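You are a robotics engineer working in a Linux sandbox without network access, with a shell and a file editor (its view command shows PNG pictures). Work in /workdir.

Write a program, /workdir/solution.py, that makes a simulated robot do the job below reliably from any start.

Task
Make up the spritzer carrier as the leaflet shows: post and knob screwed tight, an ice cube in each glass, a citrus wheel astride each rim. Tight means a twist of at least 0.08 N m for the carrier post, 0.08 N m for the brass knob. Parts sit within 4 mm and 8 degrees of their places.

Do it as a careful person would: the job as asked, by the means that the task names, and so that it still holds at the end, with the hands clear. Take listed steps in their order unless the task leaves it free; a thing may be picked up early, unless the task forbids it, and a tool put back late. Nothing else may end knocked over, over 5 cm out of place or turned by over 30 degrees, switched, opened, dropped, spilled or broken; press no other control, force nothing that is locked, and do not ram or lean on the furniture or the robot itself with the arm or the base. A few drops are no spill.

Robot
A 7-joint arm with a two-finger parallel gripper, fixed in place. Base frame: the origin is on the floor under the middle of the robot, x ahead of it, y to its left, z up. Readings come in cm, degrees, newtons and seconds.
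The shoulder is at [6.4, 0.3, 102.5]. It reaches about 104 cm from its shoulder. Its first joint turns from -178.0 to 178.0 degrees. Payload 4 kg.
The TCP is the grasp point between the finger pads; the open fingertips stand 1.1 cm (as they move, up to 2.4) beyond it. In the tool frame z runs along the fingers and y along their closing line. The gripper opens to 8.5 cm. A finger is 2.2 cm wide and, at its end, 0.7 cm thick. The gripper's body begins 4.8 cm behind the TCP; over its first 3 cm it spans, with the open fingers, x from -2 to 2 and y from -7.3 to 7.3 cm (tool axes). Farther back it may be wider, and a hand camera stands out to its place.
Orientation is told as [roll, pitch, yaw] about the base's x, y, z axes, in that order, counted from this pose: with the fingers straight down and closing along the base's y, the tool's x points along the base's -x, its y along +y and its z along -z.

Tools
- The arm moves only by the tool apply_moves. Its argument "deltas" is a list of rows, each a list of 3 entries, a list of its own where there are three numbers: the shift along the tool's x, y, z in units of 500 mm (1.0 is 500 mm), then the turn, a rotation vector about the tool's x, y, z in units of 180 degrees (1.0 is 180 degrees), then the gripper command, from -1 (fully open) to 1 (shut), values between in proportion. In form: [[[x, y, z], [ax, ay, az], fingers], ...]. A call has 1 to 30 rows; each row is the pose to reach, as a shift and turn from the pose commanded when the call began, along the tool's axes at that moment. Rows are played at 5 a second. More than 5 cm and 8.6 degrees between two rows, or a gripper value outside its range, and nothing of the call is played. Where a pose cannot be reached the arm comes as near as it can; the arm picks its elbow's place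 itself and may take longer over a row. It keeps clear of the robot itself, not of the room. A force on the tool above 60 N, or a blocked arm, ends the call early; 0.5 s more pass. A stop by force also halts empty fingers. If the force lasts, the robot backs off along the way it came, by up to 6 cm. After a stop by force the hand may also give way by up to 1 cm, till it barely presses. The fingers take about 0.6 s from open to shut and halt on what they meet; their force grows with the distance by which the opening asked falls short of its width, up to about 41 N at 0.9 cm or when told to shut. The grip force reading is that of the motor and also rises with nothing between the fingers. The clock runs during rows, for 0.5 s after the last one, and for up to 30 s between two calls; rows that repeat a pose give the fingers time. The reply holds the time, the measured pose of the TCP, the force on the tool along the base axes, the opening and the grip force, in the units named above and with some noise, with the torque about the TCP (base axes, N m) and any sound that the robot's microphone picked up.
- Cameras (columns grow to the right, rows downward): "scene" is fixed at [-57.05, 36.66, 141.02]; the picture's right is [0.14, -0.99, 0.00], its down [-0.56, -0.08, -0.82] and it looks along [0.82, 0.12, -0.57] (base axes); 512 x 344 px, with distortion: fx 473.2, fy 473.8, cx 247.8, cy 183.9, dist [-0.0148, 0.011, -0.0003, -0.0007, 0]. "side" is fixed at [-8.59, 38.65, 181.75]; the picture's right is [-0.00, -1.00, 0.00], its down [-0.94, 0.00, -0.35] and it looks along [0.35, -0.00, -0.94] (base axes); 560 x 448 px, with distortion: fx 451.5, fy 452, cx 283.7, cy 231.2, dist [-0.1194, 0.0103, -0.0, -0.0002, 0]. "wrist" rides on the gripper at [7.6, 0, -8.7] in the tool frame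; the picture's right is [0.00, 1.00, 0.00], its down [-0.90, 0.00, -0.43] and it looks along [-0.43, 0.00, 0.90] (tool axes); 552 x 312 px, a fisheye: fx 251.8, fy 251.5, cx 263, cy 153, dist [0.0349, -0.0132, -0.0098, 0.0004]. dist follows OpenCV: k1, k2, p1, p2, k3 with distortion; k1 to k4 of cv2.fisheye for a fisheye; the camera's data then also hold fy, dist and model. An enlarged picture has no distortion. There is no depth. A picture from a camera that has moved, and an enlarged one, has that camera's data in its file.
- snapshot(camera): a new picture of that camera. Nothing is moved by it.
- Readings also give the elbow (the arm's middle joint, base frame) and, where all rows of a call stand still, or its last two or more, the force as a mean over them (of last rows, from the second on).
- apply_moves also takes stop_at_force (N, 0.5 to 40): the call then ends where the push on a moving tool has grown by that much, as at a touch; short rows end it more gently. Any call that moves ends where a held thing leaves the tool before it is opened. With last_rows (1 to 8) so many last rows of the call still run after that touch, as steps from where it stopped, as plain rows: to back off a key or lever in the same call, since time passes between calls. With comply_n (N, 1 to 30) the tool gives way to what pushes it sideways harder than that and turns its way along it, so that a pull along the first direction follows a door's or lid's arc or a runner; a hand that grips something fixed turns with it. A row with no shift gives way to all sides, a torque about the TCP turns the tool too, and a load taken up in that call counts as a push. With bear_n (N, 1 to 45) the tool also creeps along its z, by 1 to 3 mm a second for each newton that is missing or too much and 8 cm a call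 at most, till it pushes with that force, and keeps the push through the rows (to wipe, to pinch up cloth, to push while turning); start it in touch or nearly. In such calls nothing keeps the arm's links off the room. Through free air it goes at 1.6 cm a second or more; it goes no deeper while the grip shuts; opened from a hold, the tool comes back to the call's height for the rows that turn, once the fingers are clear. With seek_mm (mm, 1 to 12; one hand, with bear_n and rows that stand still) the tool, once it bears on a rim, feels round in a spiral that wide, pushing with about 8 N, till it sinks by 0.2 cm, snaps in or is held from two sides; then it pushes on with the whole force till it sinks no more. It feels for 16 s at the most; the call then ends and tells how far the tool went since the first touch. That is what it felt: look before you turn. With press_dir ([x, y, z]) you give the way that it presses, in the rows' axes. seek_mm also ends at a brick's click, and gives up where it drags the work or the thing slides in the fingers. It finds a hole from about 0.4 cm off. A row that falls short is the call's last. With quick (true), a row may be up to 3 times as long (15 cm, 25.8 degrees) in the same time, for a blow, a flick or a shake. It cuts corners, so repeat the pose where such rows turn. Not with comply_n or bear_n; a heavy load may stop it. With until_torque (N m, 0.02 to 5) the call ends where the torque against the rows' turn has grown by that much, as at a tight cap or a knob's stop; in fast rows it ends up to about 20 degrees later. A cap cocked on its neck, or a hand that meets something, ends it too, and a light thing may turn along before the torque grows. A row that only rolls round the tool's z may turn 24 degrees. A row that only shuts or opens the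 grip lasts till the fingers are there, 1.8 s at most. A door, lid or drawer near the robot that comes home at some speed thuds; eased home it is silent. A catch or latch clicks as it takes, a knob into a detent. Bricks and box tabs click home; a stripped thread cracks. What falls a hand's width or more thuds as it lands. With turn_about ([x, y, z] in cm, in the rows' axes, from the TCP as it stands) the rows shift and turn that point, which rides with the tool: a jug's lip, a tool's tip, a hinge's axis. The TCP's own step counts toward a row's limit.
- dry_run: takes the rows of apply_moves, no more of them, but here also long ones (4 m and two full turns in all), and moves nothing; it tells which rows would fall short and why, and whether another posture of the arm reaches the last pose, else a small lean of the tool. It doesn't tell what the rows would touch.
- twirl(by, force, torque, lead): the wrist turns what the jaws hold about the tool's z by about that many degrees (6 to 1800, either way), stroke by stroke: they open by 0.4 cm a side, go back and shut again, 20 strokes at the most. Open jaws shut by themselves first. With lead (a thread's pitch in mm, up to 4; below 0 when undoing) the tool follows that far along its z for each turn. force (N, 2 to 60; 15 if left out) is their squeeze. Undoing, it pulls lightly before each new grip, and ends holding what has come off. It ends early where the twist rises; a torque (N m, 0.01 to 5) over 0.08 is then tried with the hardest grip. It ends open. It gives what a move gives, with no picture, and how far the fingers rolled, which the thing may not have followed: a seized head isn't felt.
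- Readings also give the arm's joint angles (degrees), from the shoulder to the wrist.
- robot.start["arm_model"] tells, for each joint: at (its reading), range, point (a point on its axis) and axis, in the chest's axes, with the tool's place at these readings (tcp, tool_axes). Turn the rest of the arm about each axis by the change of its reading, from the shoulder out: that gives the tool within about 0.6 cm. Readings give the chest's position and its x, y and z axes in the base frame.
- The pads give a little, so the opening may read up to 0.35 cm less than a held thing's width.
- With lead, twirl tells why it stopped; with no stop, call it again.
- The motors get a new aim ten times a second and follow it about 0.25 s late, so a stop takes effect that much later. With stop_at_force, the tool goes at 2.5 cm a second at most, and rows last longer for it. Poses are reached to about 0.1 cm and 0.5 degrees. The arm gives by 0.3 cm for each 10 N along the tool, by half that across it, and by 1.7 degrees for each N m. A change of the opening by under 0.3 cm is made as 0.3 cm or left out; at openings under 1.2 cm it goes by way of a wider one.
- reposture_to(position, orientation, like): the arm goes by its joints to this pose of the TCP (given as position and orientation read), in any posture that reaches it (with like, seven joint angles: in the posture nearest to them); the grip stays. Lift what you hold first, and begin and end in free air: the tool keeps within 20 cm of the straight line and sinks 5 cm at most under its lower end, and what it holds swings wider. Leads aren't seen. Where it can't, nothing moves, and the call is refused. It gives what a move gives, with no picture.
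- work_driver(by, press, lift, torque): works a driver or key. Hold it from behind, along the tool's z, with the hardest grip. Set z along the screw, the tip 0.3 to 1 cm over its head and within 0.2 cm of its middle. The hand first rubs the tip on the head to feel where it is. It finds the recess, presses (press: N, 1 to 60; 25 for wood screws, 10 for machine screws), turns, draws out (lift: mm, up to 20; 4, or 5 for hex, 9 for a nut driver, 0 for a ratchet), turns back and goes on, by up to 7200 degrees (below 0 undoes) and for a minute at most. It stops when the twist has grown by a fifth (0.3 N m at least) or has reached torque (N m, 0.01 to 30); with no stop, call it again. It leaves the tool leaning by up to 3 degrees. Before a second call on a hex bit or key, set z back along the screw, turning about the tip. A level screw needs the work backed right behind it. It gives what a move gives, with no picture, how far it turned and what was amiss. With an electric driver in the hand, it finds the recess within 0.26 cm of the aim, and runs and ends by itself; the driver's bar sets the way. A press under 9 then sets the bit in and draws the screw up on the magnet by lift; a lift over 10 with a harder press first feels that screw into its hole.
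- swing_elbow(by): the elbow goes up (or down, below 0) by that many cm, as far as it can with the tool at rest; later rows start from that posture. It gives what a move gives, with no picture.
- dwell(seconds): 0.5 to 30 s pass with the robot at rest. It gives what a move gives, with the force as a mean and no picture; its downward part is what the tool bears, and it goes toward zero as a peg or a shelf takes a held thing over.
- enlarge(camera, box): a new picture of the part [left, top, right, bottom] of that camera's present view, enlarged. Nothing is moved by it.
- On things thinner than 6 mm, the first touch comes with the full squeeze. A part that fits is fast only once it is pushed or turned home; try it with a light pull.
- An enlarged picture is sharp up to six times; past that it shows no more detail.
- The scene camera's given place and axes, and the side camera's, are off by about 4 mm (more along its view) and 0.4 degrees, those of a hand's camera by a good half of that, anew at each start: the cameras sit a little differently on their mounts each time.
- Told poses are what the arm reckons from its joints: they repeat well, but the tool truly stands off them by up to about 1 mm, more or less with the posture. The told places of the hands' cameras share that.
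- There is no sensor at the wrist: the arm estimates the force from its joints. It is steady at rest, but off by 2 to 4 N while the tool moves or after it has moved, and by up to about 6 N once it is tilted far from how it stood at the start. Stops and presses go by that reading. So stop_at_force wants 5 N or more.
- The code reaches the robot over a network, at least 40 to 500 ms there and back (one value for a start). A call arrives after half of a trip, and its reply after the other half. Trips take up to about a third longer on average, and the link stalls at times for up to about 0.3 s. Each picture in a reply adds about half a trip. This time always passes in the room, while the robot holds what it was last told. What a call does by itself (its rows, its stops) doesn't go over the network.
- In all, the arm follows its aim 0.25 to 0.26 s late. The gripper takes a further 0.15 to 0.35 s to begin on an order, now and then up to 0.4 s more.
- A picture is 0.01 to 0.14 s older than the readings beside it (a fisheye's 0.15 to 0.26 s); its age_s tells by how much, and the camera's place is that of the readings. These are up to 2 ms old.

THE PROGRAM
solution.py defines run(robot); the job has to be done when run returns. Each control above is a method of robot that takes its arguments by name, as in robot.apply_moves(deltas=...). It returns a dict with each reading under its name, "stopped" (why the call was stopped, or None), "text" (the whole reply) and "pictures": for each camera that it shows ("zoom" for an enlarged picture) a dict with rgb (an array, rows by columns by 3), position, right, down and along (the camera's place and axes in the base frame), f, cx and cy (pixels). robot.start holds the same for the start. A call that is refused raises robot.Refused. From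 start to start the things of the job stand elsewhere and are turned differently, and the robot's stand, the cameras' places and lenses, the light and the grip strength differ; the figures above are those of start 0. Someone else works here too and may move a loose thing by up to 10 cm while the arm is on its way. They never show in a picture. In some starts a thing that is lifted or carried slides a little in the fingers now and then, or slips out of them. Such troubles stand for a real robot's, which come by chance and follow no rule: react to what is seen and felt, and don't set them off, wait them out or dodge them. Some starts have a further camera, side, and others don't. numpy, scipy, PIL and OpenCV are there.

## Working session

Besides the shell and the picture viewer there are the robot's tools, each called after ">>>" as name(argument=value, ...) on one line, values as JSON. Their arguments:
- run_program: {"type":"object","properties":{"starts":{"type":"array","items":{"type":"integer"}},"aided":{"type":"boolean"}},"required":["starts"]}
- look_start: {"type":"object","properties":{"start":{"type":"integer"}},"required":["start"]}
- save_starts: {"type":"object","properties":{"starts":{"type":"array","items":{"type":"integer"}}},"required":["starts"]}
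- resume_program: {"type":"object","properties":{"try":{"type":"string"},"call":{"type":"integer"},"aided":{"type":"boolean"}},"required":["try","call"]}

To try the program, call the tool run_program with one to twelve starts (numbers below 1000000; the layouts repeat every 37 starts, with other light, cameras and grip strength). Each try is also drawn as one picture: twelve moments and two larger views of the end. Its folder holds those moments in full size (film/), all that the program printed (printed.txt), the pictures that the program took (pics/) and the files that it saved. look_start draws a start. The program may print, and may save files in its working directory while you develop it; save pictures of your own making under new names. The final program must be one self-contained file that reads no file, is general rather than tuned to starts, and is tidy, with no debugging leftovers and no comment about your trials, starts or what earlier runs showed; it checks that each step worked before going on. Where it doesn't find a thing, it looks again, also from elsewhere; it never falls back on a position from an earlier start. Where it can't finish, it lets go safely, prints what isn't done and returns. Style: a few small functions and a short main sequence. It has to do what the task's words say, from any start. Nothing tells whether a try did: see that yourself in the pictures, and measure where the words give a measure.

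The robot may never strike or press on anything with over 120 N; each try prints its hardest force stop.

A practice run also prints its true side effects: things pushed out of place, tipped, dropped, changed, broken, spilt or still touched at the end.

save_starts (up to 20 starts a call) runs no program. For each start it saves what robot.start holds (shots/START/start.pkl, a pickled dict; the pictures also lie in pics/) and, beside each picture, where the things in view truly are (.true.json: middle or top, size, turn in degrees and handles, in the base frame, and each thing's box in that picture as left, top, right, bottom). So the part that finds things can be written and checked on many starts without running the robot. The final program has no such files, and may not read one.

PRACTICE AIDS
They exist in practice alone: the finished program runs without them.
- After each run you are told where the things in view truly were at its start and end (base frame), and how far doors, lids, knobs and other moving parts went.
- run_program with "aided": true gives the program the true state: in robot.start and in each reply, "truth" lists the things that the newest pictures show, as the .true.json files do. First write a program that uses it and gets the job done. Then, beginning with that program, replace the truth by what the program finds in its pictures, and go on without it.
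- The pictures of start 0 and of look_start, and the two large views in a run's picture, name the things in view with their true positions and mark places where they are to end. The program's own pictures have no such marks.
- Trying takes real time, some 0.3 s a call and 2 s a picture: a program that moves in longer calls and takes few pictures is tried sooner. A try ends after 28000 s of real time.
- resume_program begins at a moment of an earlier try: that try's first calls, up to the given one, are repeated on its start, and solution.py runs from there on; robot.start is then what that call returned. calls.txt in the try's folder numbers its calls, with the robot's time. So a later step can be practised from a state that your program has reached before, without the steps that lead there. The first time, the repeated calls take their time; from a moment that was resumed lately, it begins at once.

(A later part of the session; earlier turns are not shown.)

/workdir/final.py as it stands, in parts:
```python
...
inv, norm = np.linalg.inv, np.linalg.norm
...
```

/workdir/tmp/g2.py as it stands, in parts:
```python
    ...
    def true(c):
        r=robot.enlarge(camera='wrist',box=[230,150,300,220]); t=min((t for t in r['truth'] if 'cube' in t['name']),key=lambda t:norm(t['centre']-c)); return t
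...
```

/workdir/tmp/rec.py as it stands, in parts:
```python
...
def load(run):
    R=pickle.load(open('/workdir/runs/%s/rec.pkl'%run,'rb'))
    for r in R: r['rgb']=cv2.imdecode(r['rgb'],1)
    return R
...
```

```bash
cd /workdir && cat > tmp/lay.py <<'E'
import json,glob,pickle,numpy as np,os,sys
for d in sorted(glob.glob('shots/*'),key=lambda d:int(d.split('/')[1])):
    s=pickle.load(open(d+'/start.pkl','rb'))
    T={}
    for f in glob.glob(d+'/**/*.true.json',recursive=True):
        j=json.load(open(f)); j=j if isinstance(j,list) else j.get('things',j)
        for t in j:
            if 'centre' in t: T[(t['name'],tuple(t['centre']))]=t
    o=s['pictures']['scene']; p,a=np.array(o['position']),np.array(o['along']); sh=np.array([6.4,.3,102.5])
    v=p+a*(74-p[2])/a[2]-sh; az=np.degrees(np.arctan2(v[1],v[0]))
    c=sh[:2]+52*np.array([np.cos(np.radians(az)),np.sin(np.radians(az))])
    J={k:np.array(t['centre'][:2]) for k,t in T.items() if any(w in k[0] for w in('glass','ice cube','wheel','post','knob','carrier'))}
    rel=lambda q:(np.degrees(np.arctan2(*(q-sh[:2])[::-1]))-az+180)%360-180
    C=[q for k,q in J.items() if 'spritzer carrier' in k[0]]
    print(d[6:],'n',len(J),'az %.0f'%az,'maxd %.0f'%max(np.linalg.norm(q-c) for q in J.values()),'rel %.0f..%.0f'%(min(map(rel,J.values())),max(map(rel,J.values()))),'r %.0f..%.0f'%(min(np.linalg.norm(q-sh[:2]) for q in J.values()),max(np.linalg.norm(q-sh[:2]) for q in J.values())),'car',['%.0f/%.0f'%(rel(q),np.linalg.norm(q-sh[:2])) for q in C],'from car %.0f'%max(np.linalg.norm(q-C[0]) for q in J.values()))
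E
python3 tmp/lay.py
```

```text
0 n 15 az 56 maxd 43 rel -33..45 r 33..77 car ['9/41'] from car 42
1 n 15 az 50 maxd 42 rel -28..36 r 46..82 car ['7/66'] from car 37
2 n 15 az 48 maxd 37 rel -39..39 r 36..69 car ['-3/51'] from car 40
3 n 15 az 48 maxd 43 rel -38..42 r 27..68 car ['9/49'] from car 37
4 n 15 az 48 maxd 43 rel -44..33 r 32..79 car ['-4/53'] from car 39
5 n 15 az 47 maxd 41 rel -34..38 r 45..78 car ['-5/47'] from car 44
6 n 15 az 58 maxd 42 rel -39..38 r 37..73 car ['3/46'] from car 40
7 n 15 az 48 maxd 35 rel -40..33 r 39..77 car ['-11/39'] from car 48
8 n 15 az 48 maxd 39 rel -41..33 r 40..70 car ['-3/51'] from car 37
9 n 15 az 52 maxd 41 rel -35..39 r 51..75 car ['-7/53'] from car 45
10 n 15 az 34 maxd 42 rel -23..44 r 44..71 car ['6/58'] from car 38
11 n 15 az 43 maxd 45 rel -30..45 r 45..80 car ['3/52'] from car 43
12 n 15 az 49 maxd 43 rel -23..33 r 42..88 car ['14/46'] from car 42
13 n 15 az 59 maxd 41 rel -35..35 r 41..86 car ['1/50'] from car 41
14 n 15 az 42 maxd 47 rel -28..49 r 37..75 car ['5/53'] from car 43
15 n 15 az 42 maxd 40 rel -26..38 r 38..71 car ['8/57'] from car 36
16 n 15 az 35 maxd 48 rel -26..45 r 46..74 car ['6/46'] from car 43
17 n 15 az 55 maxd 42 rel -33..43 r 38..80 car ['7/53'] from car 39
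18 n 15 az 49 maxd 41 rel -39..41 r 35..64 car ['3/36'] from car 41
19 n 15 az 38 maxd 43 rel -26..44 r 38..73 car ['9/55'] from car 40
20 n 15 az 41 maxd 38 rel -31..33 r 40..75 car ['3/60'] from car 39
21 n 15 az 50 maxd 48 rel -29..41 r 39..73 car ['6/55'] from car 43
22 n 15 az 41 maxd 41 rel -31..46 r 38..73 car ['2/59'] from car 43
23 n 15 az 41 maxd 39 rel -22..37 r 41..80 car ['9/61'] from car 36
24 n 15 az 48 maxd 43 rel -28..40 r 39..77 car ['5/59'] from car 38
25 n 15 az 46 maxd 38 rel -35..38 r 54..80 car ['-4/55'] from car 42
26 n 15 az 47 maxd 43 rel -34..44 r 36..82 car ['7/58'] from car 38
27 n 15 az 37 maxd 53 rel -24..38 r 43..83 car ['7/43'] from car 51
28 n 15 az 48 maxd 40 rel -36..36 r 39..69 car ['-1/55'] from car 39
29 n 15 az 51 maxd 39 rel -39..42 r 37..73 car ['7/50'] from car 43
30 n 15 az 60 maxd 41 rel -36..20 r 47..83 car ['-5/66'] from car 36
31 n 15 az 50 maxd 43 rel -35..44 r 33..74 car ['2/48'] from car 41
32 n 15 az 56 maxd 41 rel -39..43 r 30..77 car ['1/52'] from car 40
33 n 15 az 47 maxd 43 rel -31..42 r 38..83 car ['4/48'] from car 42
34 n 15 az 46 maxd 43 rel -32..43 r 36..74 car ['1/56'] from car 42
35 n 15 az 37 maxd 44 rel -21..41 r 42..79 car ['12/60'] from car 38
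36 n 15 az 46 maxd 49 rel -28..39 r 41..87 car ['6/57'] from car 42
101 n 15 az 35 maxd 54 rel -21..40 r 43..83 car ['10/43'] from car 51
138 n 15 az 32 maxd 57 rel -19..43 r 43..83 car ['12/43'] from car 51
175 n 15 az 33 maxd 56 rel -20..42 r 43..83 car ['11/43'] from car 51
212 n 15 az 37 maxd 52 rel -24..38 r 43..83 car ['7/43'] from car 51
249 n 15 az 49 maxd 42 rel -36..26 r 43..83 car ['-5/43'] from car 51
286 n 15 az 53 maxd 44 rel -40..22 r 43..83 car ['-9/43'] from car 51
```

```bash
cd /workdir && cat tmp/g3.py; for r in runs/067_start145 runs/067_start142; do echo $r; cat $r/printed.txt | cut -c1-260 | head -40; done; grep -n -B3 -A6 "left the tool" runs/061_start145/log.txt | cut -c1-220 | head -60
```

```text
def berry(arm,c):
    p=arm.picture(c+box((-1.6,1.6),(-1.6,1.6),(-1,1))); v=View(p,(0,0),np.eye(4),[]); px=v.project(c)
    L=np.log(cv2.GaussianBlur(p['rgb'].astype(np.float32),(0,0),2)+4); b=L[...,0]-2*L[...,1]+L[...,2]
    dist=apply(inv(v.told),c)[2]; s=p['f']/dist; Y,X=np.indices(b.shape); R=np.hypot(X-px[0],Y-px[1])/s
    lo,hi=np.median(b[(R>1.1)&(R<1.3)]),np.median(b[R<.4]); m=(b>(lo+hi)/2)&(R<1.3)
    lab,n=ndimage.label(m); m=ndimage.binary_fill_holes(lab==np.bincount(lab[m]).argmax())
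    return X[m].std()/s
def run(robot):
    arm=Arm(robot); cubes=[t for t in robot.start['truth'] if 'cube' in t['name']]; first=True; rng=np.random.default_rng(1)
    for t,conds in zip(cubes,CONDS):
      for d,q in zip(conds,(0,90)):
        c=np.array(t['centre']); az=bearing(c-arm.shoulder); yaw=az+wrap(t['yaw']-az+45,90)-45+q
        tool=shift(*c[:2],74.5)@turn('z',yaw)@Grasp(2.35,.45,2.8,4.2).tool
        up=raised(tool,22 if first else 8)
        if first: arm.reposture(up); first=False
        arm.gap=4.2; arm.follow(arm.between(arm.aim,up)); arm.follow([raised(tool,3)]); arm.follow([tool],1.0); o=[]; gs=[]; b0=berry(arm,c); w=2.8
        for k in range(N):
            f=''
            try:
                arm.grip(w+d); gs.append((arm.reply['finger_gap'],arm.reply['grasp_force']))
            except Trouble: f='X'
            arm.grip(4.2); arm.follow([tool@shift(y=rng.uniform(-.08,.08))@turn('z',rng.uniform(-1,1))]); w2=2.8*berry(arm,c)/b0
            if f or w2<w-.04: o.append('%d:%s%.2f'%(k,f,w2))
            if w2<w-.04: w=w2
            if w<2.55: break
        print(d,k+1,np.round(np.median(gs,axis=0),2) if gs else '',*o)
        arm.follow([raised(tool,8)])
N=12
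CONDS=[(-.42,-.48),(-.48,-.54),(-.54,-.62),(-.62,-.42)]
runs/067_start145
-0.42 12 [2.55 9.25] 6:2.74
-0.48 12 [ 2.39 14.4 ] 1:2.69 3:2.61
-0.48 5 [ 2.44 12.6 ] 1:2.74 2:2.62 3:2.56 4:2.51
-0.54 3 [ 2.37 16.  ] 0:2.63 1:2.56 2:2.49
-0.54 3 [ 2.37 10.5 ] 0:2.65 1:2.58 2:2.50
-0.62 1 [2.08 5.6 ] 0:2.14
-0.62 3 [ 2.37 13.9 ] 0:2.70 1:2.62 2:2.45
-0.42 12 [ 2.55 11.85] 0:2.75
runs/067_start142
-0.42 12 [2.62 8.25]
-0.48 12 [ 2.58 11.5 ]
-0.48 12 [ 2.51 12.25] 0:2.75 1:2.70 7:2.65 10:2.58
-0.54 12 [ 2.55 11.45]
-0.54 7 [ 2.51 12.1 ] 2:2.71 5:2.60 6:2.45
-0.62 5 [ 2.36 14.6 ] 0:2.73 1:2.65 2:2.59 4:2.55
-0.62 5 [ 2.36 13.3 ] 1:2.61 4:2.51
-0.42 12 [2.58 8.45] 2:2.76
43- #31 apply_m 7  t 64.0 r31 [20.11, 55.32, 81.3] F [-0.4, -0.4, -2.2] gap 1.79 43.9 q93,67,20,45,4,90,-132 
44- put 
45-  line_up 
46:   #32 apply_m 30  t 65.4 r32 [20.11, 55.26, 89.25] F [0.2, -0.8, -0.4] gap 0.0 35.3 q93,62,21,41,5,99,-130 ['stopped in row 4: the held thing left the tool; the commanded pose is now the measured one']
47-   TROUBLE in line_up the thing has slipped from the fingers
48-Looking again: the thing has slipped from the fingers.
49-recover 
50- #33 apply_m 7  t 67.5 r32 [20.13, 55.24, 98.29] F [-1.0, -0.3, 0.5] gap 0.0 35.3 q91,60,21,28,6,113,-126 
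51- #34 apply_m 5  t 69.9 r33 [20.12, 55.24, 98.26] F [-1.0, -0.2, 0.5] gap 8.48 0.1 q91,60,21,28,6,113,-126 
52-survey 
--
323-  -> sight 0.96 [ 49.46  17.    75.9 ] 
324-  #217 apply_m 2  t 688.8 r313 [49.49, 17.01, 86.24] F [0.9, -0.6, -0.8] gap 4.21 0.2 q25,33,7,97,-5,49,12 
325-  #218 apply_m 15 {'stop_at_force': 6} t 692.5 r314 [49.45, 16.95, 78.74] F [-0.4, -1.0, -0.1] gap 4.21 0.0 q25,40,5,101,-6,37,13 
326:  #219 apply_m 5  t 695.4 r315 [49.43, 16.95, 78.79] F [-0.3, -0.9, -0.3] gap 2.65 2.5 q25,40,5,101,-6,37,13 ['stopped in row 5: the held thing left the tool; the commanded pose is now the measured one']
327-  #220 apply_m 5  t 697.4 r316 [49.44, 16.95, 78.79] F [-0.4, -0.9, -0.3] gap 4.24 0.2 q25,40,5,101,-6,37,13 
328-  TROUBLE in close_on the thing has slipped from the fingers
329-Looking again: the thing has slipped from the fingers.
330-recover 
331- #221 apply_m 7  t 699.5 r316 [49.41, 16.93, 87.81] F [0.3, -1.2, -1.3] gap 4.24 0.0 q25,31,6,97,-4,51,12 
332- #222 apply_m 5  t 701.7 r317 [49.41, 16.93, 87.79] F [0.3, -1.2, -1.3] gap 8.53 0.2 q25,31,6,97,-4,51,12 
```

```bash
cd /workdir && cat tmp/g1.py; echo ------; tail -22 tmp/g2.py; ls runs | sed -n '/^06[2-7]/p' | tr '\n' ' '; for r in runs/062* runs/063*; do echo $r; cut -c1-250 $r/printed.txt | head -12; done
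```

```text
def berry(arm,c):
    p=arm.picture(c+box((-1.6,1.6),(-1.6,1.6),(-1,1))); v=View(p,(0,0),np.eye(4),[]); px=v.project(c)
    L=np.log(cv2.GaussianBlur(p['rgb'].astype(np.float32),(0,0),2)+4); b=L[...,0]-2*L[...,1]+L[...,2]
    dist=apply(inv(v.told),c)[2]; s=p['f']/dist; Y,X=np.indices(b.shape); R=np.hypot(X-px[0],Y-px[1])/s
    lo,hi=np.median(b[(R>1.1)&(R<1.3)]),np.median(b[R<.4]); m=(b>(lo+hi)/2)&(R<1.3)
    lab,n=ndimage.label(m); m=ndimage.binary_fill_holes(lab==np.bincount(lab[m]).argmax())
    return X[m].std()/s
def run(robot):
    arm=Arm(robot); cubes=[t for t in robot.start['truth'] if 'cube' in t['name']]; first=True
    for t,conds in zip(cubes,CONDS):
      for (path,bite),q in zip(conds,(0,90)):
        c=np.array(t['centre']); az=bearing(c-arm.shoulder); yaw=az+wrap(t['yaw']-az+45,90)-45+q
        tool=shift(*c[:2],74.5)@turn('z',yaw)@Grasp(2.8-bite,bite,2.8,4.2).tool
        up=raised(tool,22 if first else 8)
        if first: arm.reposture(up); first=False
        arm.gap=4.2; arm.follow(arm.between(arm.aim,up)); arm.follow([raised(tool,3)]); arm.follow([tool],1.0); o=[]; gs=[]; b0=berry(arm,c); w=2.8
        for k in range(N):
            try:
                for g in path: arm.grip(w+g)
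                f='%.0f'%arm.reply['grasp_force']; gs.append((arm.reply['finger_gap'],arm.reply['grasp_force']))
            except Trouble: f='X'
            arm.grip(4.2); w2=2.8*berry(arm,c)/b0; o.append(f+('' if w2>w-.05 else '(%.2f)'%w2))
            if w2<w-.05: w=w2
            if w<2.45: break
        print(path,len(o),np.round(np.median(gs,axis=0),2) if gs else '',*['%d:%s'%(i,x) for i,x in enumerate(o) if not x.isdigit()])
        arm.follow([raised(tool,8)])
N=16
CONDS=[[((-.07,),.45),((-.1,),.45)],[((-.1,),.45),((-.13,),.45)],[((-.13,),.45),((-.16,),.45)],[((-.08,-.38),.45),((-.08,-.38),.45)]]
------
    arm=Arm(robot); cubes=[t for t in robot.start['truth'] if 'cube' in t['name']]; first=True
    def true(c):
        r=robot.enlarge(camera='wrist',box=[230,150,300,220]); t=min((t for t in r['truth'] if 'cube' in t['name']),key=lambda t:norm(t['centre']-c)); return t
    for t,g in zip(cubes,(2.78,2.765,2.75,2.733)):
        o=[]
        for k in range(3):
            c=np.array(t['centre']); az=bearing(c-arm.shoulder); yaw=az+wrap(t['yaw']-az,90)
            tool=shift(*c[:2],74.5)@turn('z',yaw+(-2,0,2)[k])@Grasp(2.35,.45,2.8,4.2).tool
            up=raised(tool,22 if first else 8)
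            if first: arm.reposture(up); first=False
            arm.gap=4.2; arm.follow(arm.between(arm.aim,up)); arm.follow([raised(tool,3)]); arm.follow([tool],1.0)
            try:
                arm.grip(g); f='%.2f/%.1f'%(arm.reply['finger_gap'],arm.reply['grasp_force'])
                arm.follow([raised(tool,h) for h in np.arange(0.5,5,.75)]); t=true(c)
                if t['centre'][2]<77: o.append(f+' miss'); continue
                hi=raised(tool,20); arm.follow([hi]); far=shift(*arm.shoulder)@turn('z',25)@shift(*-arm.shoulder)@hi@turn('z',40)
                arm.follow(arm.between(hi,far)); arm.follow(arm.between(far,hi)); arm.follow([raised(tool,4)]); t=true(c+4*UP)
                o.append(f+' dz%.1f t%s %.1f'%(t['centre'][2]-79.9,t['tilt'],arm.reply['grasp_force'])); arm.follow([tool],1.0)
            except Trouble: o.append('X%.0f'%arm.at[2,3])
            arm.grip(4.2); t=true(c)
        print(g,*o,sep=' | ')
        arm.gap=4.2; arm.follow([raised(arm.aim,8)])
062_start145 063_start115 063_start145 064_start113 064_start115 064_start145 065_start115 065_start142 065_start145 065_start61 065_start67 066_start113 066_start120 066_start145 066_start61 066_start67 066_start92 067_start117 067_start120 067_start142 067_start145 067_start67 runs/062_start145
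([2.8, 2.8, 2.8], [49.4, 16.9, 75.9], -61.0)
2.9 2.89/0.0 2.89/0.2 2.89/0.1 ([2.8, 2.8, 2.8], [49.4, 16.9, 75.9], -61.0)
2.8 2.81/0.3 2.81/0.0 2.81/0.0 ([2.8, 2.8, 2.8], [49.4, 16.9, 75.9], -61.0)
2.75 2.81/0.0 2.81/0.1 2.81/0.1 ([2.8, 2.8, 2.8], [49.4, 16.9, 75.9], -61.0)
2.7 2.76/1.6 2.76/0.7 2.81/0.9 ([2.8, 2.8, 2.8], [49.4, 16.9, 75.9], -61.0)
2.65 2.73/2.2 2.73/3.4 2.73/1.4 ([2.8, 2.8, 2.8], [49.4, 16.9, 75.9], -61.0)
2.6 2.65/0.0! 2.65/0.0 2.65/0.0 ([2.8, 2.8, 2.8], [49.4, 16.9, 75.9], -61.0)
runs/063_start115
(2.45,) 0.45 20 2.65/6 2.65/7 2.65/9 .. 2.60/4 2.60/5 2.60/4 2.60/4
(2.6,) 0.45 1 BROKE .. BROKE
(3.0, 2.45) 0.45 3 2.65/6 2.65/8 BROKE .. 2.65/6 2.65/8 BROKE
(3.0, 2.6) 0.45 1 BROKE .. BROKE
runs/063_start145
(2.45,) 0.45 8 2.60/10 2.55/5 2.55/4 .. 2.55/4 2.55/7 2.52/7 BROKE
(2.6,) 0.45 1 BROKE .. BROKE
(3.0, 2.45) 0.45 2 2.65/8 BROKE .. 2.65/8 BROKE
(3.0, 2.6) 0.45 2 2.68/4 BROKE .. 2.68/4 BROKE
```

```bash
cd /workdir && for s in 117 147; do f=$(ls -d runs/06[01]_start$s | tail -1); echo $f; grep -n -B9 -A2 "TROUBLE" $f/log.txt | cut -c1-200 | head -30; done; f=$(ls -d runs/06[01]_start146 | tail -1); grep -n "TROUBLE\|judge cube\|shake_ice\|turn_ice\|====" $f/log.txt | cut -c1-170 | sed -n '7,40p'
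```

```text
runs/061_start147
35-  #24 apply_m 7  t 47.0 r28 [22.24, 60.7, 97.75] F [0.3, -1.1, 1.7] gap 8.52 0.0 q55,61,-43,30,14,99,125 
36-  #25 swing_e  {'by': 30} t 48.8 r29 [22.25, 60.69, 97.76] F [0.4, -1.1, 1.5] gap 8.52 0.1 q55,61,-42,30,13,99,126 ['out of reach, approached as far as the arm can: row 1']
37-  #26 apply_m 6  t 50.7 r29 [22.26, 60.69, 85.41] F [0.8, 1.2, 0.6] gap 8.52 0.1 q52,66,-41,45,14,82,128 
38-  #27 pic11 [143, 25, 369, 251]
39-  -> sight 0.96 [ 18.46  60.96  75.4 ] 
40-  #28 apply_m 2  t 52.5 r31 [21.67, 60.64, 84.05] F [-0.5, 0.2, 0.6] gap 2.83 0.1 q52,66,-40,47,14,79,127 
41-  #29 apply_m 15 {'stop_at_force': 6} t 56.2 r32 [18.76, 60.68, 77.13] F [1.5, 1.4, 1.9] gap 2.83 0.0 q53,70,-39,54,16,69,126 
42-  #30 apply_m 5  t 58.3 r32 [18.68, 60.68, 77.21] F [0.3, 0.6, 3.6] gap 0.72 31.7 q53,69,-39,54,16,69,126 
43-  #31 apply_m 5  t 60.4 r33 [18.68, 60.68, 77.21] F [0.9, 0.7, 1.8] gap 2.83 0.1 q53,69,-39,54,16,69,126 
44:  TROUBLE in close_on the post is not in the fingers
45-Looking again: the post is not in the fingers.
46-recover 
224:fill ==== cube (45.88 53.37 76.10|39.5 t0.0)
251: -> judge cube True False q0.89,0.89,0.89  off [-0.36  0.27  0.    0.    0.    0.68] 
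252: shake_ice 
278:  -> judge cube True True q0.89,0.89,0.89  off [-0.21  0.09  0.    0.    0.    0.62] 
282: -> judge cube True True q0.89,0.89,0.89  off [-0.21  0.08  0.    0.    0.    0.61] 
283:fill ==== cube (52.79 45.08 76.10|39.5 t0.0)
310: -> judge cube False False q0.36,0.42,0.51  off [-0.05 -0.72  0.    0.    0.   -5.61] 
311: TROUBLE in fill the cube is not in its place
346: -> judge cube True True q0.89,0.89,0.89  off [-0.17  0.1   0.    0.    0.    0.39] 
348: -> judge cube False False q0.18,0.11,0.14  off [-0.25 -0.81  0.    0.    0.   -6.38] 
350: -> judge cube False False q0.02,0.02,0.07  off [ -0.29  -0.53   0.     0.     0.   -34.6 ] 
352: -> judge cube True False q0.36,0.56,0.64  off [ 0.03 -0.75  0.    0.    0.   -3.12] 
354:fill ==== cube (52.78 45.05 76.10|39.5 t0.0)
355: shake_ice 
382:  -> judge cube True True q0.89,0.89,0.89  off [-0.01 -0.16  0.    0.    0.   -0.39] 
386: -> judge cube True True q0.89,0.89,0.89  off [-0.02 -0.16  0.    0.    0.   -0.55] 
387:fill ==== cube (37.65 46.52 76.10|39.5 t0.0)
413: -> judge cube True True q0.89,0.89,0.89  off [ 0.01  0.01  0.    0.    0.    0.4 ] 
414:fill ==== cube (44.43 38.14 76.10|39.4 t0.0)
440: -> judge cube True True q0.89,0.89,0.89  off [-0.03  0.02  0.    0.    0.    0.66] 
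441:fill ==== lime wheel (46.14 56.07 83.00|84.6 t0.0)
468:fill ==== lemon wheel (55.51 44.80 83.00|-5.5 t0.0)
494:fill ==== lemon wheel (34.93 46.79 83.00|174.6 t0.0)
522:fill ==== lime wheel (44.16 35.44 83.00|-95.5 t0.0)
560:-> judge cube True True q0.80,0.80,0.75  off [-0.18  0.07  0.    0.    0.    0.71] 
563:-> judge cube True True q0.75,0.77,0.75  off [-0.01 -0.02  0.    0.    0.    1.68] 
566:-> judge cube True True q0.78,0.78,0.80  off [-0.07  0.02  0.    0.    0.   -0.39] 
569:-> judge cube True True q0.75,0.68,0.77  off [ 0.01 -0.15  0.    0.    0.   -1.97] ls: cannot access 'runs/06[01]_start117': No such file or directory
grep: /log.txt: No such file or directory
```

```bash
cd /workdir && sed -n '28,110p' runs/061_start147/log.txt | grep -v "search\|pic" | cut -c1-260 | head -60; ls -d runs/*117; cat src/d_plan.py
```

```text
-> survey mount [ 0.17  0.11  0.2  -0.11 -0.04  0.29] carrier (41.51 44.76 74.00|128.0 t0.0) post(12.01 58.23 75.50|23.3 t90.9) cube(43.57 17.77 74.50|36.6 t0.0) cube(47.92 21.92 74.50|45.6 t0.0) cube(47.69 13.45 74.50|41.2 t0.0) cube(52.03 17.56 74.50|49.0 t0
fill ==== post (41.51 44.76 76.80|128.0 t0.0)
 close_on post (12.01 58.23 75.50|23.3 t90.9) cost 3.4 (6.5, 0.5, 1.76, 2.8600000000000003, -70, 0, True, 0, 0)
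  #24 apply_m 7  t 47.0 r28 [22.24, 60.7, 97.75] F [0.3, -1.1, 1.7] gap 8.52 0.0 q55,61,-43,30,14,99,125 
  #25 swing_e  {'by': 30} t 48.8 r29 [22.25, 60.69, 97.76] F [0.4, -1.1, 1.5] gap 8.52 0.1 q55,61,-42,30,13,99,126 ['out of reach, approached as far as the arm can: row 1']
  #26 apply_m 6  t 50.7 r29 [22.26, 60.69, 85.41] F [0.8, 1.2, 0.6] gap 8.52 0.1 q52,66,-41,45,14,82,128 
  -> sight 0.96 [ 18.46  60.96  75.4 ] 
  #28 apply_m 2  t 52.5 r31 [21.67, 60.64, 84.05] F [-0.5, 0.2, 0.6] gap 2.83 0.1 q52,66,-40,47,14,79,127 
  #29 apply_m 15 {'stop_at_force': 6} t 56.2 r32 [18.76, 60.68, 77.13] F [1.5, 1.4, 1.9] gap 2.83 0.0 q53,70,-39,54,16,69,126 
  #30 apply_m 5  t 58.3 r32 [18.68, 60.68, 77.21] F [0.3, 0.6, 3.6] gap 0.72 31.7 q53,69,-39,54,16,69,126 
  #31 apply_m 5  t 60.4 r33 [18.68, 60.68, 77.21] F [0.9, 0.7, 1.8] gap 2.83 0.1 q53,69,-39,54,16,69,126 
  TROUBLE in close_on the post is not in the fingers
Looking again: the post is not in the fingers.
recover 
 #32 apply_m 7  t 62.5 r33 [18.64, 60.68, 86.25] F [1.2, 0.7, 0.0] gap 2.83 0.2 q53,63,-41,50,14,78,124 
 #33 apply_m 5  t 64.9 r34 [18.65, 60.68, 86.22] F [0.9, 0.6, -0.1] gap 8.52 0.1 q53,63,-41,50,14,78,124 
survey 
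 #34 apply_m 30  t 71.6 r35 [36.26, 29.2, 110.01] F [-1.4, 0.2, -0.1] gap 8.52 0.0 q38,14,-7,79,2,85,-1 
 #35 repostu   t 72.7 r36 [36.25, 29.23, 109.99] F [-0.7, 0.5, 0.2] gap 8.52 0.2 q41,14,-3,79,1,85,0 
 #36 apply_m 2  t 73.8 r36 [36.15, 29.12, 110.0] F [-0.8, 0.7, -0.3] gap 8.52 0.1 q41,14,-3,79,0,85,0 
 #38 apply_m 7  t 76.2 r37 [46.72, 10.14, 109.98] F [-0.4, 0.2, 0.7] gap 8.52 0.0 q20,14,9,79,-2,86,2 
 #40 apply_m 7  t 78.5 r38 [66.13, 15.04, 109.95] F [-0.2, 0.1, -0.1] gap 8.52 0.1 q20,28,11,62,-6,69,4 
 #42 apply_m 7  t 81.0 r39 [56.16, 36.47, 110.03] F [0.7, 0.7, 0.3] gap 8.52 0.1 q37,28,3,63,-2,68,1 
 #44 apply_m 7  t 83.5 r41 [38.82, 52.57, 110.03] F [1.0, 0.5, -0.3] gap 8.52 0.0 q57,28,-1,62,1,69,0 
 #46 apply_m 7  t 85.8 r42 [16.75, 61.06, 110.03] F [-0.4, 0.2, 1.1] gap 8.52 0.1 q75,28,-9,62,5,69,-3 
 #48 apply_m 7  t 88.2 r43 [17.6, 40.38, 110.03] F [-1.1, 1.0, 0.6] gap 8.52 0.0 q66,14,-9,79,2,85,-1 
 -> track_carrier q0.99 (41.53 44.76 74.00|128.0 t0.0)
 #50 apply_m 16  t 92.8 r45 [39.53, 44.96, 96.87] F [0.3, 0.2, 1.0] gap 8.52 0.1 q36,45,-26,57,7,86,115 
 -> track_carrier q0.95 (41.54 44.72 74.00|127.9 t0.0)
 -> judge post False False q0.00  off [ 0.   0.   0.4  0.   0.   0. ] 
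 find_strays post
  #52 apply_m 20  t 99.7 r50 [36.22, 29.21, 109.97] F [-0.4, 1.9, 0.1] gap 8.52 0.1 q45,14,2,79,0,85,1 
  #53 repostu   t 100.8 r50 [36.21, 29.2, 110.0] F [0.0, 1.8, 0.6] gap 8.52 0.1 q43,14,0,79,0,85,0 
  #54 apply_m 2  t 101.8 r50 [36.21, 29.19, 109.99] F [0.0, 1.7, 0.4] gap 8.52 0.1 q43,14,0,79,0,85,0 
  #56 apply_m 7  t 104.2 r52 [46.7, 10.05, 110.02] F [0.0, 0.6, -0.5] gap 8.52 0.1 q22,14,11,79,-2,86,3 
  #58 apply_m 7  t 106.5 r53 [66.26, 15.04, 110.06] F [-1.2, 0.9, -0.3] gap 8.52 0.1 q19,28,10,62,-6,69,3 
  #60 apply_m 7  t 108.8 r54 [56.09, 36.5, 109.99] F [-0.5, 0.2, 0.8] gap 8.52 0.0 q38,28,5,62,-2,69,1 
  #62 apply_m 7  t 111.2 r55 [38.76, 52.56, 109.94] F [-0.2, -0.4, 0.0] gap 8.52 0.2 q56,28,-2,62,1,69,0 
  #64 apply_m 7  t 113.7 r56 [16.74, 61.03, 109.97] F [0.3, 0.1, 0.7] gap 8.52 0.1 q74,28,-9,62,6,69,-3 
  #66 apply_m 7  t 116.0 r57 [17.62, 40.35, 109.96] F [0.5, 0.6, 1.3] gap 8.52 0.0 q68,14,-7,79,1,85,-1 
  -> adopt post [ 11.68  58.32  75.34] (5.11 55.84 75.45|20.7 t90.9) 
-> survey mount [ 0.17  0.11  0.2  -0.11 -0.04  0.29] carrier (41.54 44.72 74.00|127.9 t0.0) cube(43.60 17.75 74.50|37.6 t0.0) cube(47.95 21.89 74.50|46.2 t0.0) cube(47.71 13.41 74.50|41.1 t0.0) cube(52.07 17.55 74.50|49.8 t0.0) lime(58.93 32.51 76.95|34.0 t0.
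fill ==== post (41.54 44.72 76.80|127.9 t0.0)
 close_on post (5.11 55.84 75.45|20.7 t90.9) cost 3.4 (6.5, 0.5, 1.76, 2.8600000000000003, -70, 0, True, 0, 0)
  #68 apply_m 20  t 122.3 r61 [15.45, 57.82, 97.71] F [-0.7, -0.2, 1.0] gap 8.52 0.0 q54,50,-37,53,4,84,120 
  #69 apply_m 6  t 124.2 r62 [15.46, 57.82, 85.39] F [0.1, -0.5, 1.6] gap 8.52 0.0 q53,57,-36,64,7,68,123 
  -> sight 0.96 [ 11.66  58.36  75.39] 
  #71 apply_m 2  t 126.0 r63 [14.8, 57.83, 84.08] F [0.8, 1.1, 3.0] gap 2.83 0.0 q53,58,-36,66,7,66,122 
  #72 apply_m 16 {'stop_at_force': 6} t 129.9 r63 [11.95, 58.16, 77.13] F [0.2, 0.2, 2.6] gap 2.81 0.0 q56,62,-33,69,8,57,122 
  #73 apply_m 5  t 132.0 r64 [11.96, 58.15, 77.14] F [-0.3, -0.1, 2.8] gap 1.8 31.3 q57,62,-33,70,8,56,122 
 #74 apply_m 7  t 134.0 r65 [11.9, 58.1, 81.45] F [0.4, 1.1, 0.2] gap 1.8 32.1 q56,58,-34,69,7,61,121 
 put 
  line_up 
   #75 apply_m 30  t 140.8 r68 [30.1, 49.39, 92.19] F [0.8, 1.4, 0.8] gap 1.8 31.9 q27,48,-14,89,-53,66,15 
   #76 apply_m 13  t 144.1 r69 [42.04, 42.96, 94.12] F [0.7, 0.4, 1.1] gap 1.8 31.7 q13,47,-7,101,-76,67,-34 
   #77 apply_m 4  t 145.6 r70 [42.07, 43.02, 88.65] F [0.4, 0.6, 1.3] gap 1.8 31.9 q14,53,-6,100,-78,66,-28 
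   -> track_carrier q0.94 (41.54 44.72 74.00|127.9 t0.0)
runs/059_start117
runs/067_start117


# ---------------------------------------------------------------- reach and clearance

class Kinematics:
    """The arm in its elbow-up posture."""
    LOW = np.array([-100, 0, -1, 16, -150, 18, -162])
    HIGH = np.array([110, 120, 1, 140, 150, 113, 162])

    def __init__(self, start):
        points = np.array(start["arm_model"]["point"])
        self.shoulder = np.array(start["chest position"]) + [points[0, 0], points[0, 1], points[1, 2]]
        self.upper, self.fore = norm(points[3] - points[1]), norm(points[5] - points[3])
        self.hand = norm(start["arm_model"]["tcp"] - points[5])

    def wrist(self, pose):
        return pose[:3, 3] - self.hand * pose[:3, 2] - self.shoulder

    def joints(self, pose):
        wrist = self.wrist(pose)
        span = np.clip(norm(wrist), 15, self.upper + self.fore - 1e-3)
        q1, q2 = bearing(wrist), angle_between(wrist, UP) - corner(self.upper, span, self.fore)
        q4 = 180 - corner(self.upper, self.fore, span)
        m = (turn("z", q1) @ turn("y", q2 + q4)).T[:3, :3] @ pose[:3, :3]
        return np.array([q1, q2, 0, q4, -bearing(m[:, 2]), angle_between(m[:, 2], UP), -bearing([m[2, 0], -m[2, 1]])])

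    def forearm(self, q):
        return (shift(*self.shoulder) @ turn("z", q[0]) @ turn("y", q[1]) @ shift(z=self.upper)
                @ turn("y", q[3]) @ shift(z=self.fore))

    def pose(self, q):
        return self.forearm(q) @ turn("z", -q[4]) @ turn("y", q[5]) @ turn("z", 180 - q[6]) @ shift(z=self.hand)

    def strain(self, pose):
        """Zero for an easy posture, more near a joint's limit, infinite beyond it."""
        q = self.joints(pose)
        room = np.delete(np.minimum(q - self.LOW, self.HIGH - q), 2)
        return np.inf if room.min() < 0 else (np.maximum(1 - room / [10, 12, 8, 20, 8, 25], 0) ** 2).sum()

    def lifted(self, pose, height):
        """The pose raised, and drawn in toward the robot as far as the arm's length demands."""
        pose = raised(pose, height)
        wrist = self.wrist(pose)
        reach = np.sqrt(max((self.upper + self.fore - 1.0) ** 2 - wrist[2] ** 2, 0))
        return shift(*(min(reach - norm(wrist[:2]), 0) * heading(bearing(wrist)))) @ pose

    def column(self, pose, height):
        """The pose and those above it, a row apart; the hand leans away where a joint is at its end."""
        above = [self.lifted(pose, h) for h in np.linspace(0, height, max(int(height / 2.5 + 1.9), 1))[1:]]
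        low, high = np.minimum(self.LOW, self.joints(pose)), np.maximum(self.HIGH, self.joints(pose))
        return [pose] + [self.pose(np.clip(self.joints(p), low, high)) for p in above]

    def between(self, start, goal):
        """Poses from start to goal along a straight line in the joints, each a row apart."""
        a, b = self.joints(start), self.joints(goal)
        fine = [self.pose(a + (b - a) * t) for t in np.linspace(0, 1, 9)]
        steps = abs(np.array([difference(p, q) for p, q in zip(fine, fine[1:])]))
        count = int(8 * max(norm(steps[:, :3], axis=1).max() / 4, norm(steps[:, 3:], axis=1).max() / 7)) + 1
        return [self.pose(a + (b - a) * k / count) for k in range(1, count)] + [goal]


@cache
def hand_boxes(gap):
    """The hand's half at y > 0 as boxes (x, y and z ranges) in the tool frame."""
    y, z = gap / 2, finger_tip(gap)
    link = np.linspace((y + 3.1, z - 4.6), (6.1 + 0.08 * gap, -5.8 - 0.28 * gap), 4)
    return np.array([[(-1.1, 1.1), (y, y + 0.7), (z - 3.8, z)],
                     [(-0.8, 0.8), (y, y + 1.3), (z - 3.8, z - 0.7)],
                     [(-2.0, 2.0), (y, y + 2.0), (-8.3, z - 3.7)],
                     *([(-1.4, 1.4), (y, out), (low - 1.4, low)] for out, low in link),
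                     [(-2.0, 2.0), (-4.0, 4.0), (-10.0, -6.0)],
                     [(-5.6, -3.3), (-1.8, 1.8), (-12.0, -8.2)],
                     [(3.5, 9.8), (-1.6, 1.6), (-12.3, -8.3)],
                     [(3.5, 7.7), (-4.6, 4.6), (-17.5, -13.5)]])


def box_distance(points, boxes):
    beyond = abs(points[:, None] - boxes.mean(axis=2)) - np.ptp(boxes, axis=2) / 2
    return (norm(np.maximum(beyond, 0), axis=2) + np.minimum(beyond.max(axis=2), 0)).min(initial=np.inf)


def rod_distance(points, radius, low, high):
    beyond = np.c_[np.hypot(points[:, 0], points[:, 1]) - radius, np.maximum(low - points[:, 2], points[:, 2] - high)]
    return (norm(np.maximum(beyond, 0), axis=1) + np.minimum(beyond.max(axis=1), 0)).min(initial=np.inf)


def skin(parts, spacing):
    """Points spread over the surface of a shape."""
    points = []
    for part in parts:
        for triangle in part[ConvexHull(part).simplices]:
            n = int(norm(triangle - np.roll(triangle, 1, axis=0), axis=1).max() / spacing) + 1
            points.append(np.array([(i, j, n - i - j) for i in range(n + 1) for j in range(n + 1 - i)]) / n @ triangle)
    points = np.vstack(points)
    return points[np.unique(np.round(points / spacing), axis=0, return_index=True)[1]]


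SKINS = {kind: skin(parts, {"leaflet": 2.0, "carrier": 1.2, "dish": 1.2}.get(kind, 0.7))
         for kind, parts in SHAPES.items()}


class Space:
    """What stands on the table, as the arm has to keep clear of it."""

    def __init__(self, kinematics, things):
        self.arm = kinematics
        self.points = np.vstack([apply(thing.pose, SKINS[thing.kind]) for thing in things])
        self.tree = KDTree(self.points)

    def clearance(self, pose, gap, load=None):
        """The least distance of hand, forearm and load (points in the tool frame) from the things."""
        points = apply(inv(pose), self.points)
        tall = self.points[self.points[:, 2] > TABLE + 12]
        least = min(rod_distance(points, 3.75, -14, -8.3), rod_distance(points, 4.7, -self.arm.hand - 5, -14),
                    rod_distance(apply(inv(self.arm.forearm(self.arm.joints(pose))), tall), 6.5, -self.arm.fore, 5))
        points = points[norm(points - [0, 0, -4], axis=1) < 21]
        if load is not None:
            least = min(least, self.tree.query(apply(pose, load), distance_upper_bound=4)[0].min() - 0.5)
        points[:, 1] = abs(points[:, 1])
        return min(least, box_distance(points, hand_boxes(gap)))

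    def cost(self, poses, gap, load=None):
        """How ill the hand fits at these poses, of which the first is the lowest; infinite where it doesn't."""
        strain = max(self.arm.strain(pose) for pose in poses)
        if strain == np.inf or lowest(poses[0], gap) < TABLE + 0.15:
            return np.inf
        least = min(self.clearance(pose, gap, load if k > 1 else None) for k, pose in enumerate(poses))
        return np.inf if least < 0.25 else strain + 2 * max(1 / least - 0.4, 0)

    def route(self, start, goal, gap, load=None):
        """The poses that lead up and over the things, and those that lead down again. A load is carried low."""
        routes = []
        for level in (10.5, 13, 16.5) * (load is not None) + (21.5, 26, 31):
            up, down = (self.arm.column(pose, TABLE + level - lowest(pose, gap, load)) for pose in (start, goal))
            over = self.arm.between(up[-1], down[-1])
            room = min(min(self.clearance(pose, gap, load), lowest(pose, gap, load) - TABLE - 7) for pose in over)
            routes.append((room, up[1:] + over, down[-2::-1]))
            if room > 2.5:
                break
        room, over, down = max(routes, key=lambda route: route[0])
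        if room < 0.8:
            raise Trouble("no clear way for the arm")
        return over, down


def lowest(pose, gap, load=None):
    corners = np.vstack([box(*ranges) for ranges in hand_boxes(gap)])
    points = [corners, corners * [1, -1, 1], rings((4.7, -14), (4.7, -36), n=12)] + ([] if load is None else [load])
    return apply(pose, np.vstack(points))[:, 2].min()


# ---------------------------------------------------------------- grasps

class Grasp(namedtuple("Grasp", "height bite width loose lean cost final twist roll", defaults=(0, 0, True, 0, 0))):
    """A way to hold a thing: where on its axis, how far the finger tips reach past that, its width there,
    the opening that frees it, the fingers' lean against its axis, their twist about it and their own roll.
    Only a final grasp puts a thing into its place; the others set it up or bring it within reach."""

    @property
    def tool(self):
        """The tool's pose in the thing's frame."""
        axes = hand(self.twist, self.lean) @ turn("z", self.roll)
        return shift(z=self.height) @ axes @ shift(z=self.bite - finger_tip(self.width))


def leaning(height, bite, width, loose, leans, **more):
    return [Grasp(height, bite, width, loose, lean, min(abs(lean) / 12, 3), **more) for lean in leans]


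def across_flat_wheel(lean):
    """The fingers span the wheel, with their lower corners just off the table and a little past the hub."""
    sin, cos = abs(np.sin(np.radians(lean))), np.cos(np.radians(lean))
    bite = (0.2 - 1.1 * cos) / sin
    return Grasp(bite * cos - 0.8 * sin, bite, 4.76, 5.8, lean, 3, False, 90)


FROM_ABOVE = {"post": Grasp(11.0, 1.7, 2.54, 4.6), "knob": Grasp(2.2, 1.2, 3.74, 5.6)}
GRASPS = {
    "post": [Grasp(height, bite, width, width + 1.1, lean * sign, cost, final=sign < 0)
             for height, bite, width, cost, leans in ((6.5, 0.5, 1.76, 0, (50, 60, 42, 70, 80, 90)),
                                                      (10.8, 0.5, 2.54, 1, (50, 70, 90)), (4.2, 0.5, 1.76, 1, (70, 90)),
                                                      (6.5, 0.25, 1.76, 2, (90,)))
             for lean in leans for sign in (1, -1)] + [FROM_ABOVE["post"]],
    "knob": [FROM_ABOVE["knob"]] + leaning(2.2, 0.7, 3.74, 4.8, (10, 20, 30, 40, 55, 70, -40, -55, -70), final=False),
    "glass": leaning(6.7, 1.7, 5.8, 7.6, (0, 5, 10, 20, 30, 40))
             + leaning(5.8, 1.0, 5.8, 7.0, (55, 70, 88, -55, -70, -88), final=False),
    "cube": leaning(2.35, 0.45, 2.8, 4.2, (0, 5, -5, 10, -10, 16)),
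    "wheel": leaning(1.6, 0.6, 0.8, 2.6, (0, 5, 10, -8, 16, -16, 22))
             + leaning(1.2, 0.5, 0.8, 2.6, (55, -55), final=False)
             + [across_flat_wheel(lean) for lean in (50, -50, 62, -62, 74, -74)]
             + [Grasp(0, 0.2, 4.76, 5.8, lean, 5, False, 90, roll) for lean in (90, -90) for roll in range(0, 360, 20)],
}
SYMMETRY = {"carrier": 90, "post": 10, "knob": 15, "glass": 15, "cube": 90, "wheel": 180}
STAND_OFF, DETOUR_COST, GOOD_ENOUGH = 9.0, 1.0, 4.0
Plan = namedtuple("Plan", "cost grasp source target")
NO_PLAN = Plan(np.inf, None, None, None)


def cheaper(*plans):
    return min(plans, key=lambda plan: plan.cost)


def best_spin(space, kind, pose, grasp, picking=False):
    """Of the thing's turns about its axis that make no difference, the one that suits the grasp best."""
    load = apply(inv(grasp.tool), SKINS[kind])
    best = np.inf, None
    for spin in range(0, 360, SYMMETRY[kind]):
        spun = pose @ turn("z", spin)
        tool = spun @ grasp.tool
        slant = (angle_between(tool[:3, 2], -UP) / 45) ** 2 + 3 * abs(tool[2, 1])
        if slant + space.arm.strain(tool) < best[0]:
            poses = [tool] + [space.arm.lifted(tool, h) for h in (3, 7, 12, 18)]
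            cost = space.cost(poses, grasp.loose, load)
            if picking and slant + cost < best[0]:
                cost = max(cost, space.cost([tool @ shift(z=-d) for d in (2, 5, STAND_OFF)], grasp.loose))
            best = min(best, (slant + cost, spun), key=lambda item: item[0])
    return best


def free_spots(space, kind, area, rest, yaws):
    """Resting poses inside the area's outline that leave room round the thing, handiest first."""
    grid = level_grid(area.mean(axis=0), 50, 0.0, 2.0).reshape(-1, 3)
    grid = grid[outside(area, grid) < -3]
    plan_view, spots = KDTree(space.points[:, :2]), []
    for point in grid:
        outward = point - space.arm.shoulder
        for yaw in yaws:
            pose = shift(*point[:2], TABLE) @ turn("z", bearing(-outward) + yaw) @ rest
            room = plan_view.query(apply(pose, SKINS[kind][::5])[:, :2])[0].min()
            if room > 1.5:
                spots.append((min(room, 7) - abs(norm(outward[:2]) - 56) / 5 - abs(wrap(yaw)) / 120, pose))
    chosen = []
    for _, pose in sorted(spots, key=lambda spot: -spot[0]):
        if not any(norm(pose[:3, 3] - other[:3, 3]) < 5 and near(pose, other, 5, 25) for other in chosen):
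            chosen.append(pose)
            yield pose


def rank_grasps(space, kind, pose, grasps, picking=False):
    """The grasps that fit a thing at this pose, as (cost, grasp, its pose for that grasp), cheapest first."""
    ranked = [(cost + grasp.cost, grasp, spun) for grasp in grasps
              for cost, spun in [best_spin(space, kind, pose, grasp, picking)] if cost < np.inf]
    return sorted(ranked, key=lambda item: item[0])


def plan_leg(space, kind, picks, target):
    """The cheapest of the ranked picks that also puts the thing down at the target."""
    best = NO_PLAN
    for cost, grasp, source in picks:
        if cost < best.cost:
            more, spun = best_spin(space, kind, target, grasp)
            best = cheaper(best, Plan(cost + more, grasp, source, spun))
    return best


def plan_move(space, kind, source, target, area):
    """The next leg of a thing's way to the target: straight there, or to a spot where it is taken anew."""
    picks = rank_grasps(space, kind, source, GRASPS[kind], picking=True)
    best = plan_leg(space, kind, [pick for pick in picks if pick[1].final], target)
    if not picks or best.cost < (np.inf if kind in ("cube", "wheel") else GOOD_ENOUGH):
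        return best
    places = rank_grasps(space, kind, target, [grasp for grasp in GRASPS[kind] if grasp.final])[:5]
    yaws = (0, 35, -35, 70, -70) if kind in ("post", "wheel") else (0,)
    for spot in islice(free_spots(space, kind, area, ON_TABLE[kind][0].rest, yaws), 40 if places else 0):
        rest = DETOUR_COST + min(cost + best_spin(space, kind, spot, grasp, True)[0] for cost, grasp, _ in places)
        if rest + picks[0][0] < best.cost:
            first = plan_leg(space, kind, picks[:5], spot)
            best = cheaper(best, first._replace(cost=first.cost + rest))
        if best.cost < DETOUR_COST + places[0][0] + picks[0][0] + 2:
            break
    return best


def plan_shift(space, kind, source, area, rest, suits):
    """A plan that lays a thing down, resting as it does now, at a free spot that suits."""
    picks = rank_grasps(space, kind, source, GRASPS[kind], picking=True)[:5]
    yaws = range(0, 360, 45) if rest[2, 2] < 0.9 else (0,)
    for spot in islice(free_spots(space, kind, area, rest, yaws), 24 if picks else 0):
        plan = plan_leg(space, kind, picks, spot)
        if plan.grasp and suits(spot):
            return plan
    return NO_PLAN


def plan_handling(space, glass, motion):
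    """The cheapest grasp on a standing glass that leaves room for a motion, which maps the tool's pose to a path."""
    best = NO_PLAN
    for grasp, spin in product(GRASPS["glass"][:4], range(0, 360, 5)):
        spun = glass @ turn("z", spin)
        tool = spun @ grasp.tool
        if grasp.cost + space.cost([tool], grasp.loose) < best.cost:
            path = [tool, *motion(tool)]
            path += [space.arm.lifted(pose, height) for pose in (tool, path[-1]) for height in (3, 8)]
            best = cheaper(best, Plan(grasp.cost + space.cost(path, grasp.loose), grasp, spun, spun))
    return best
```

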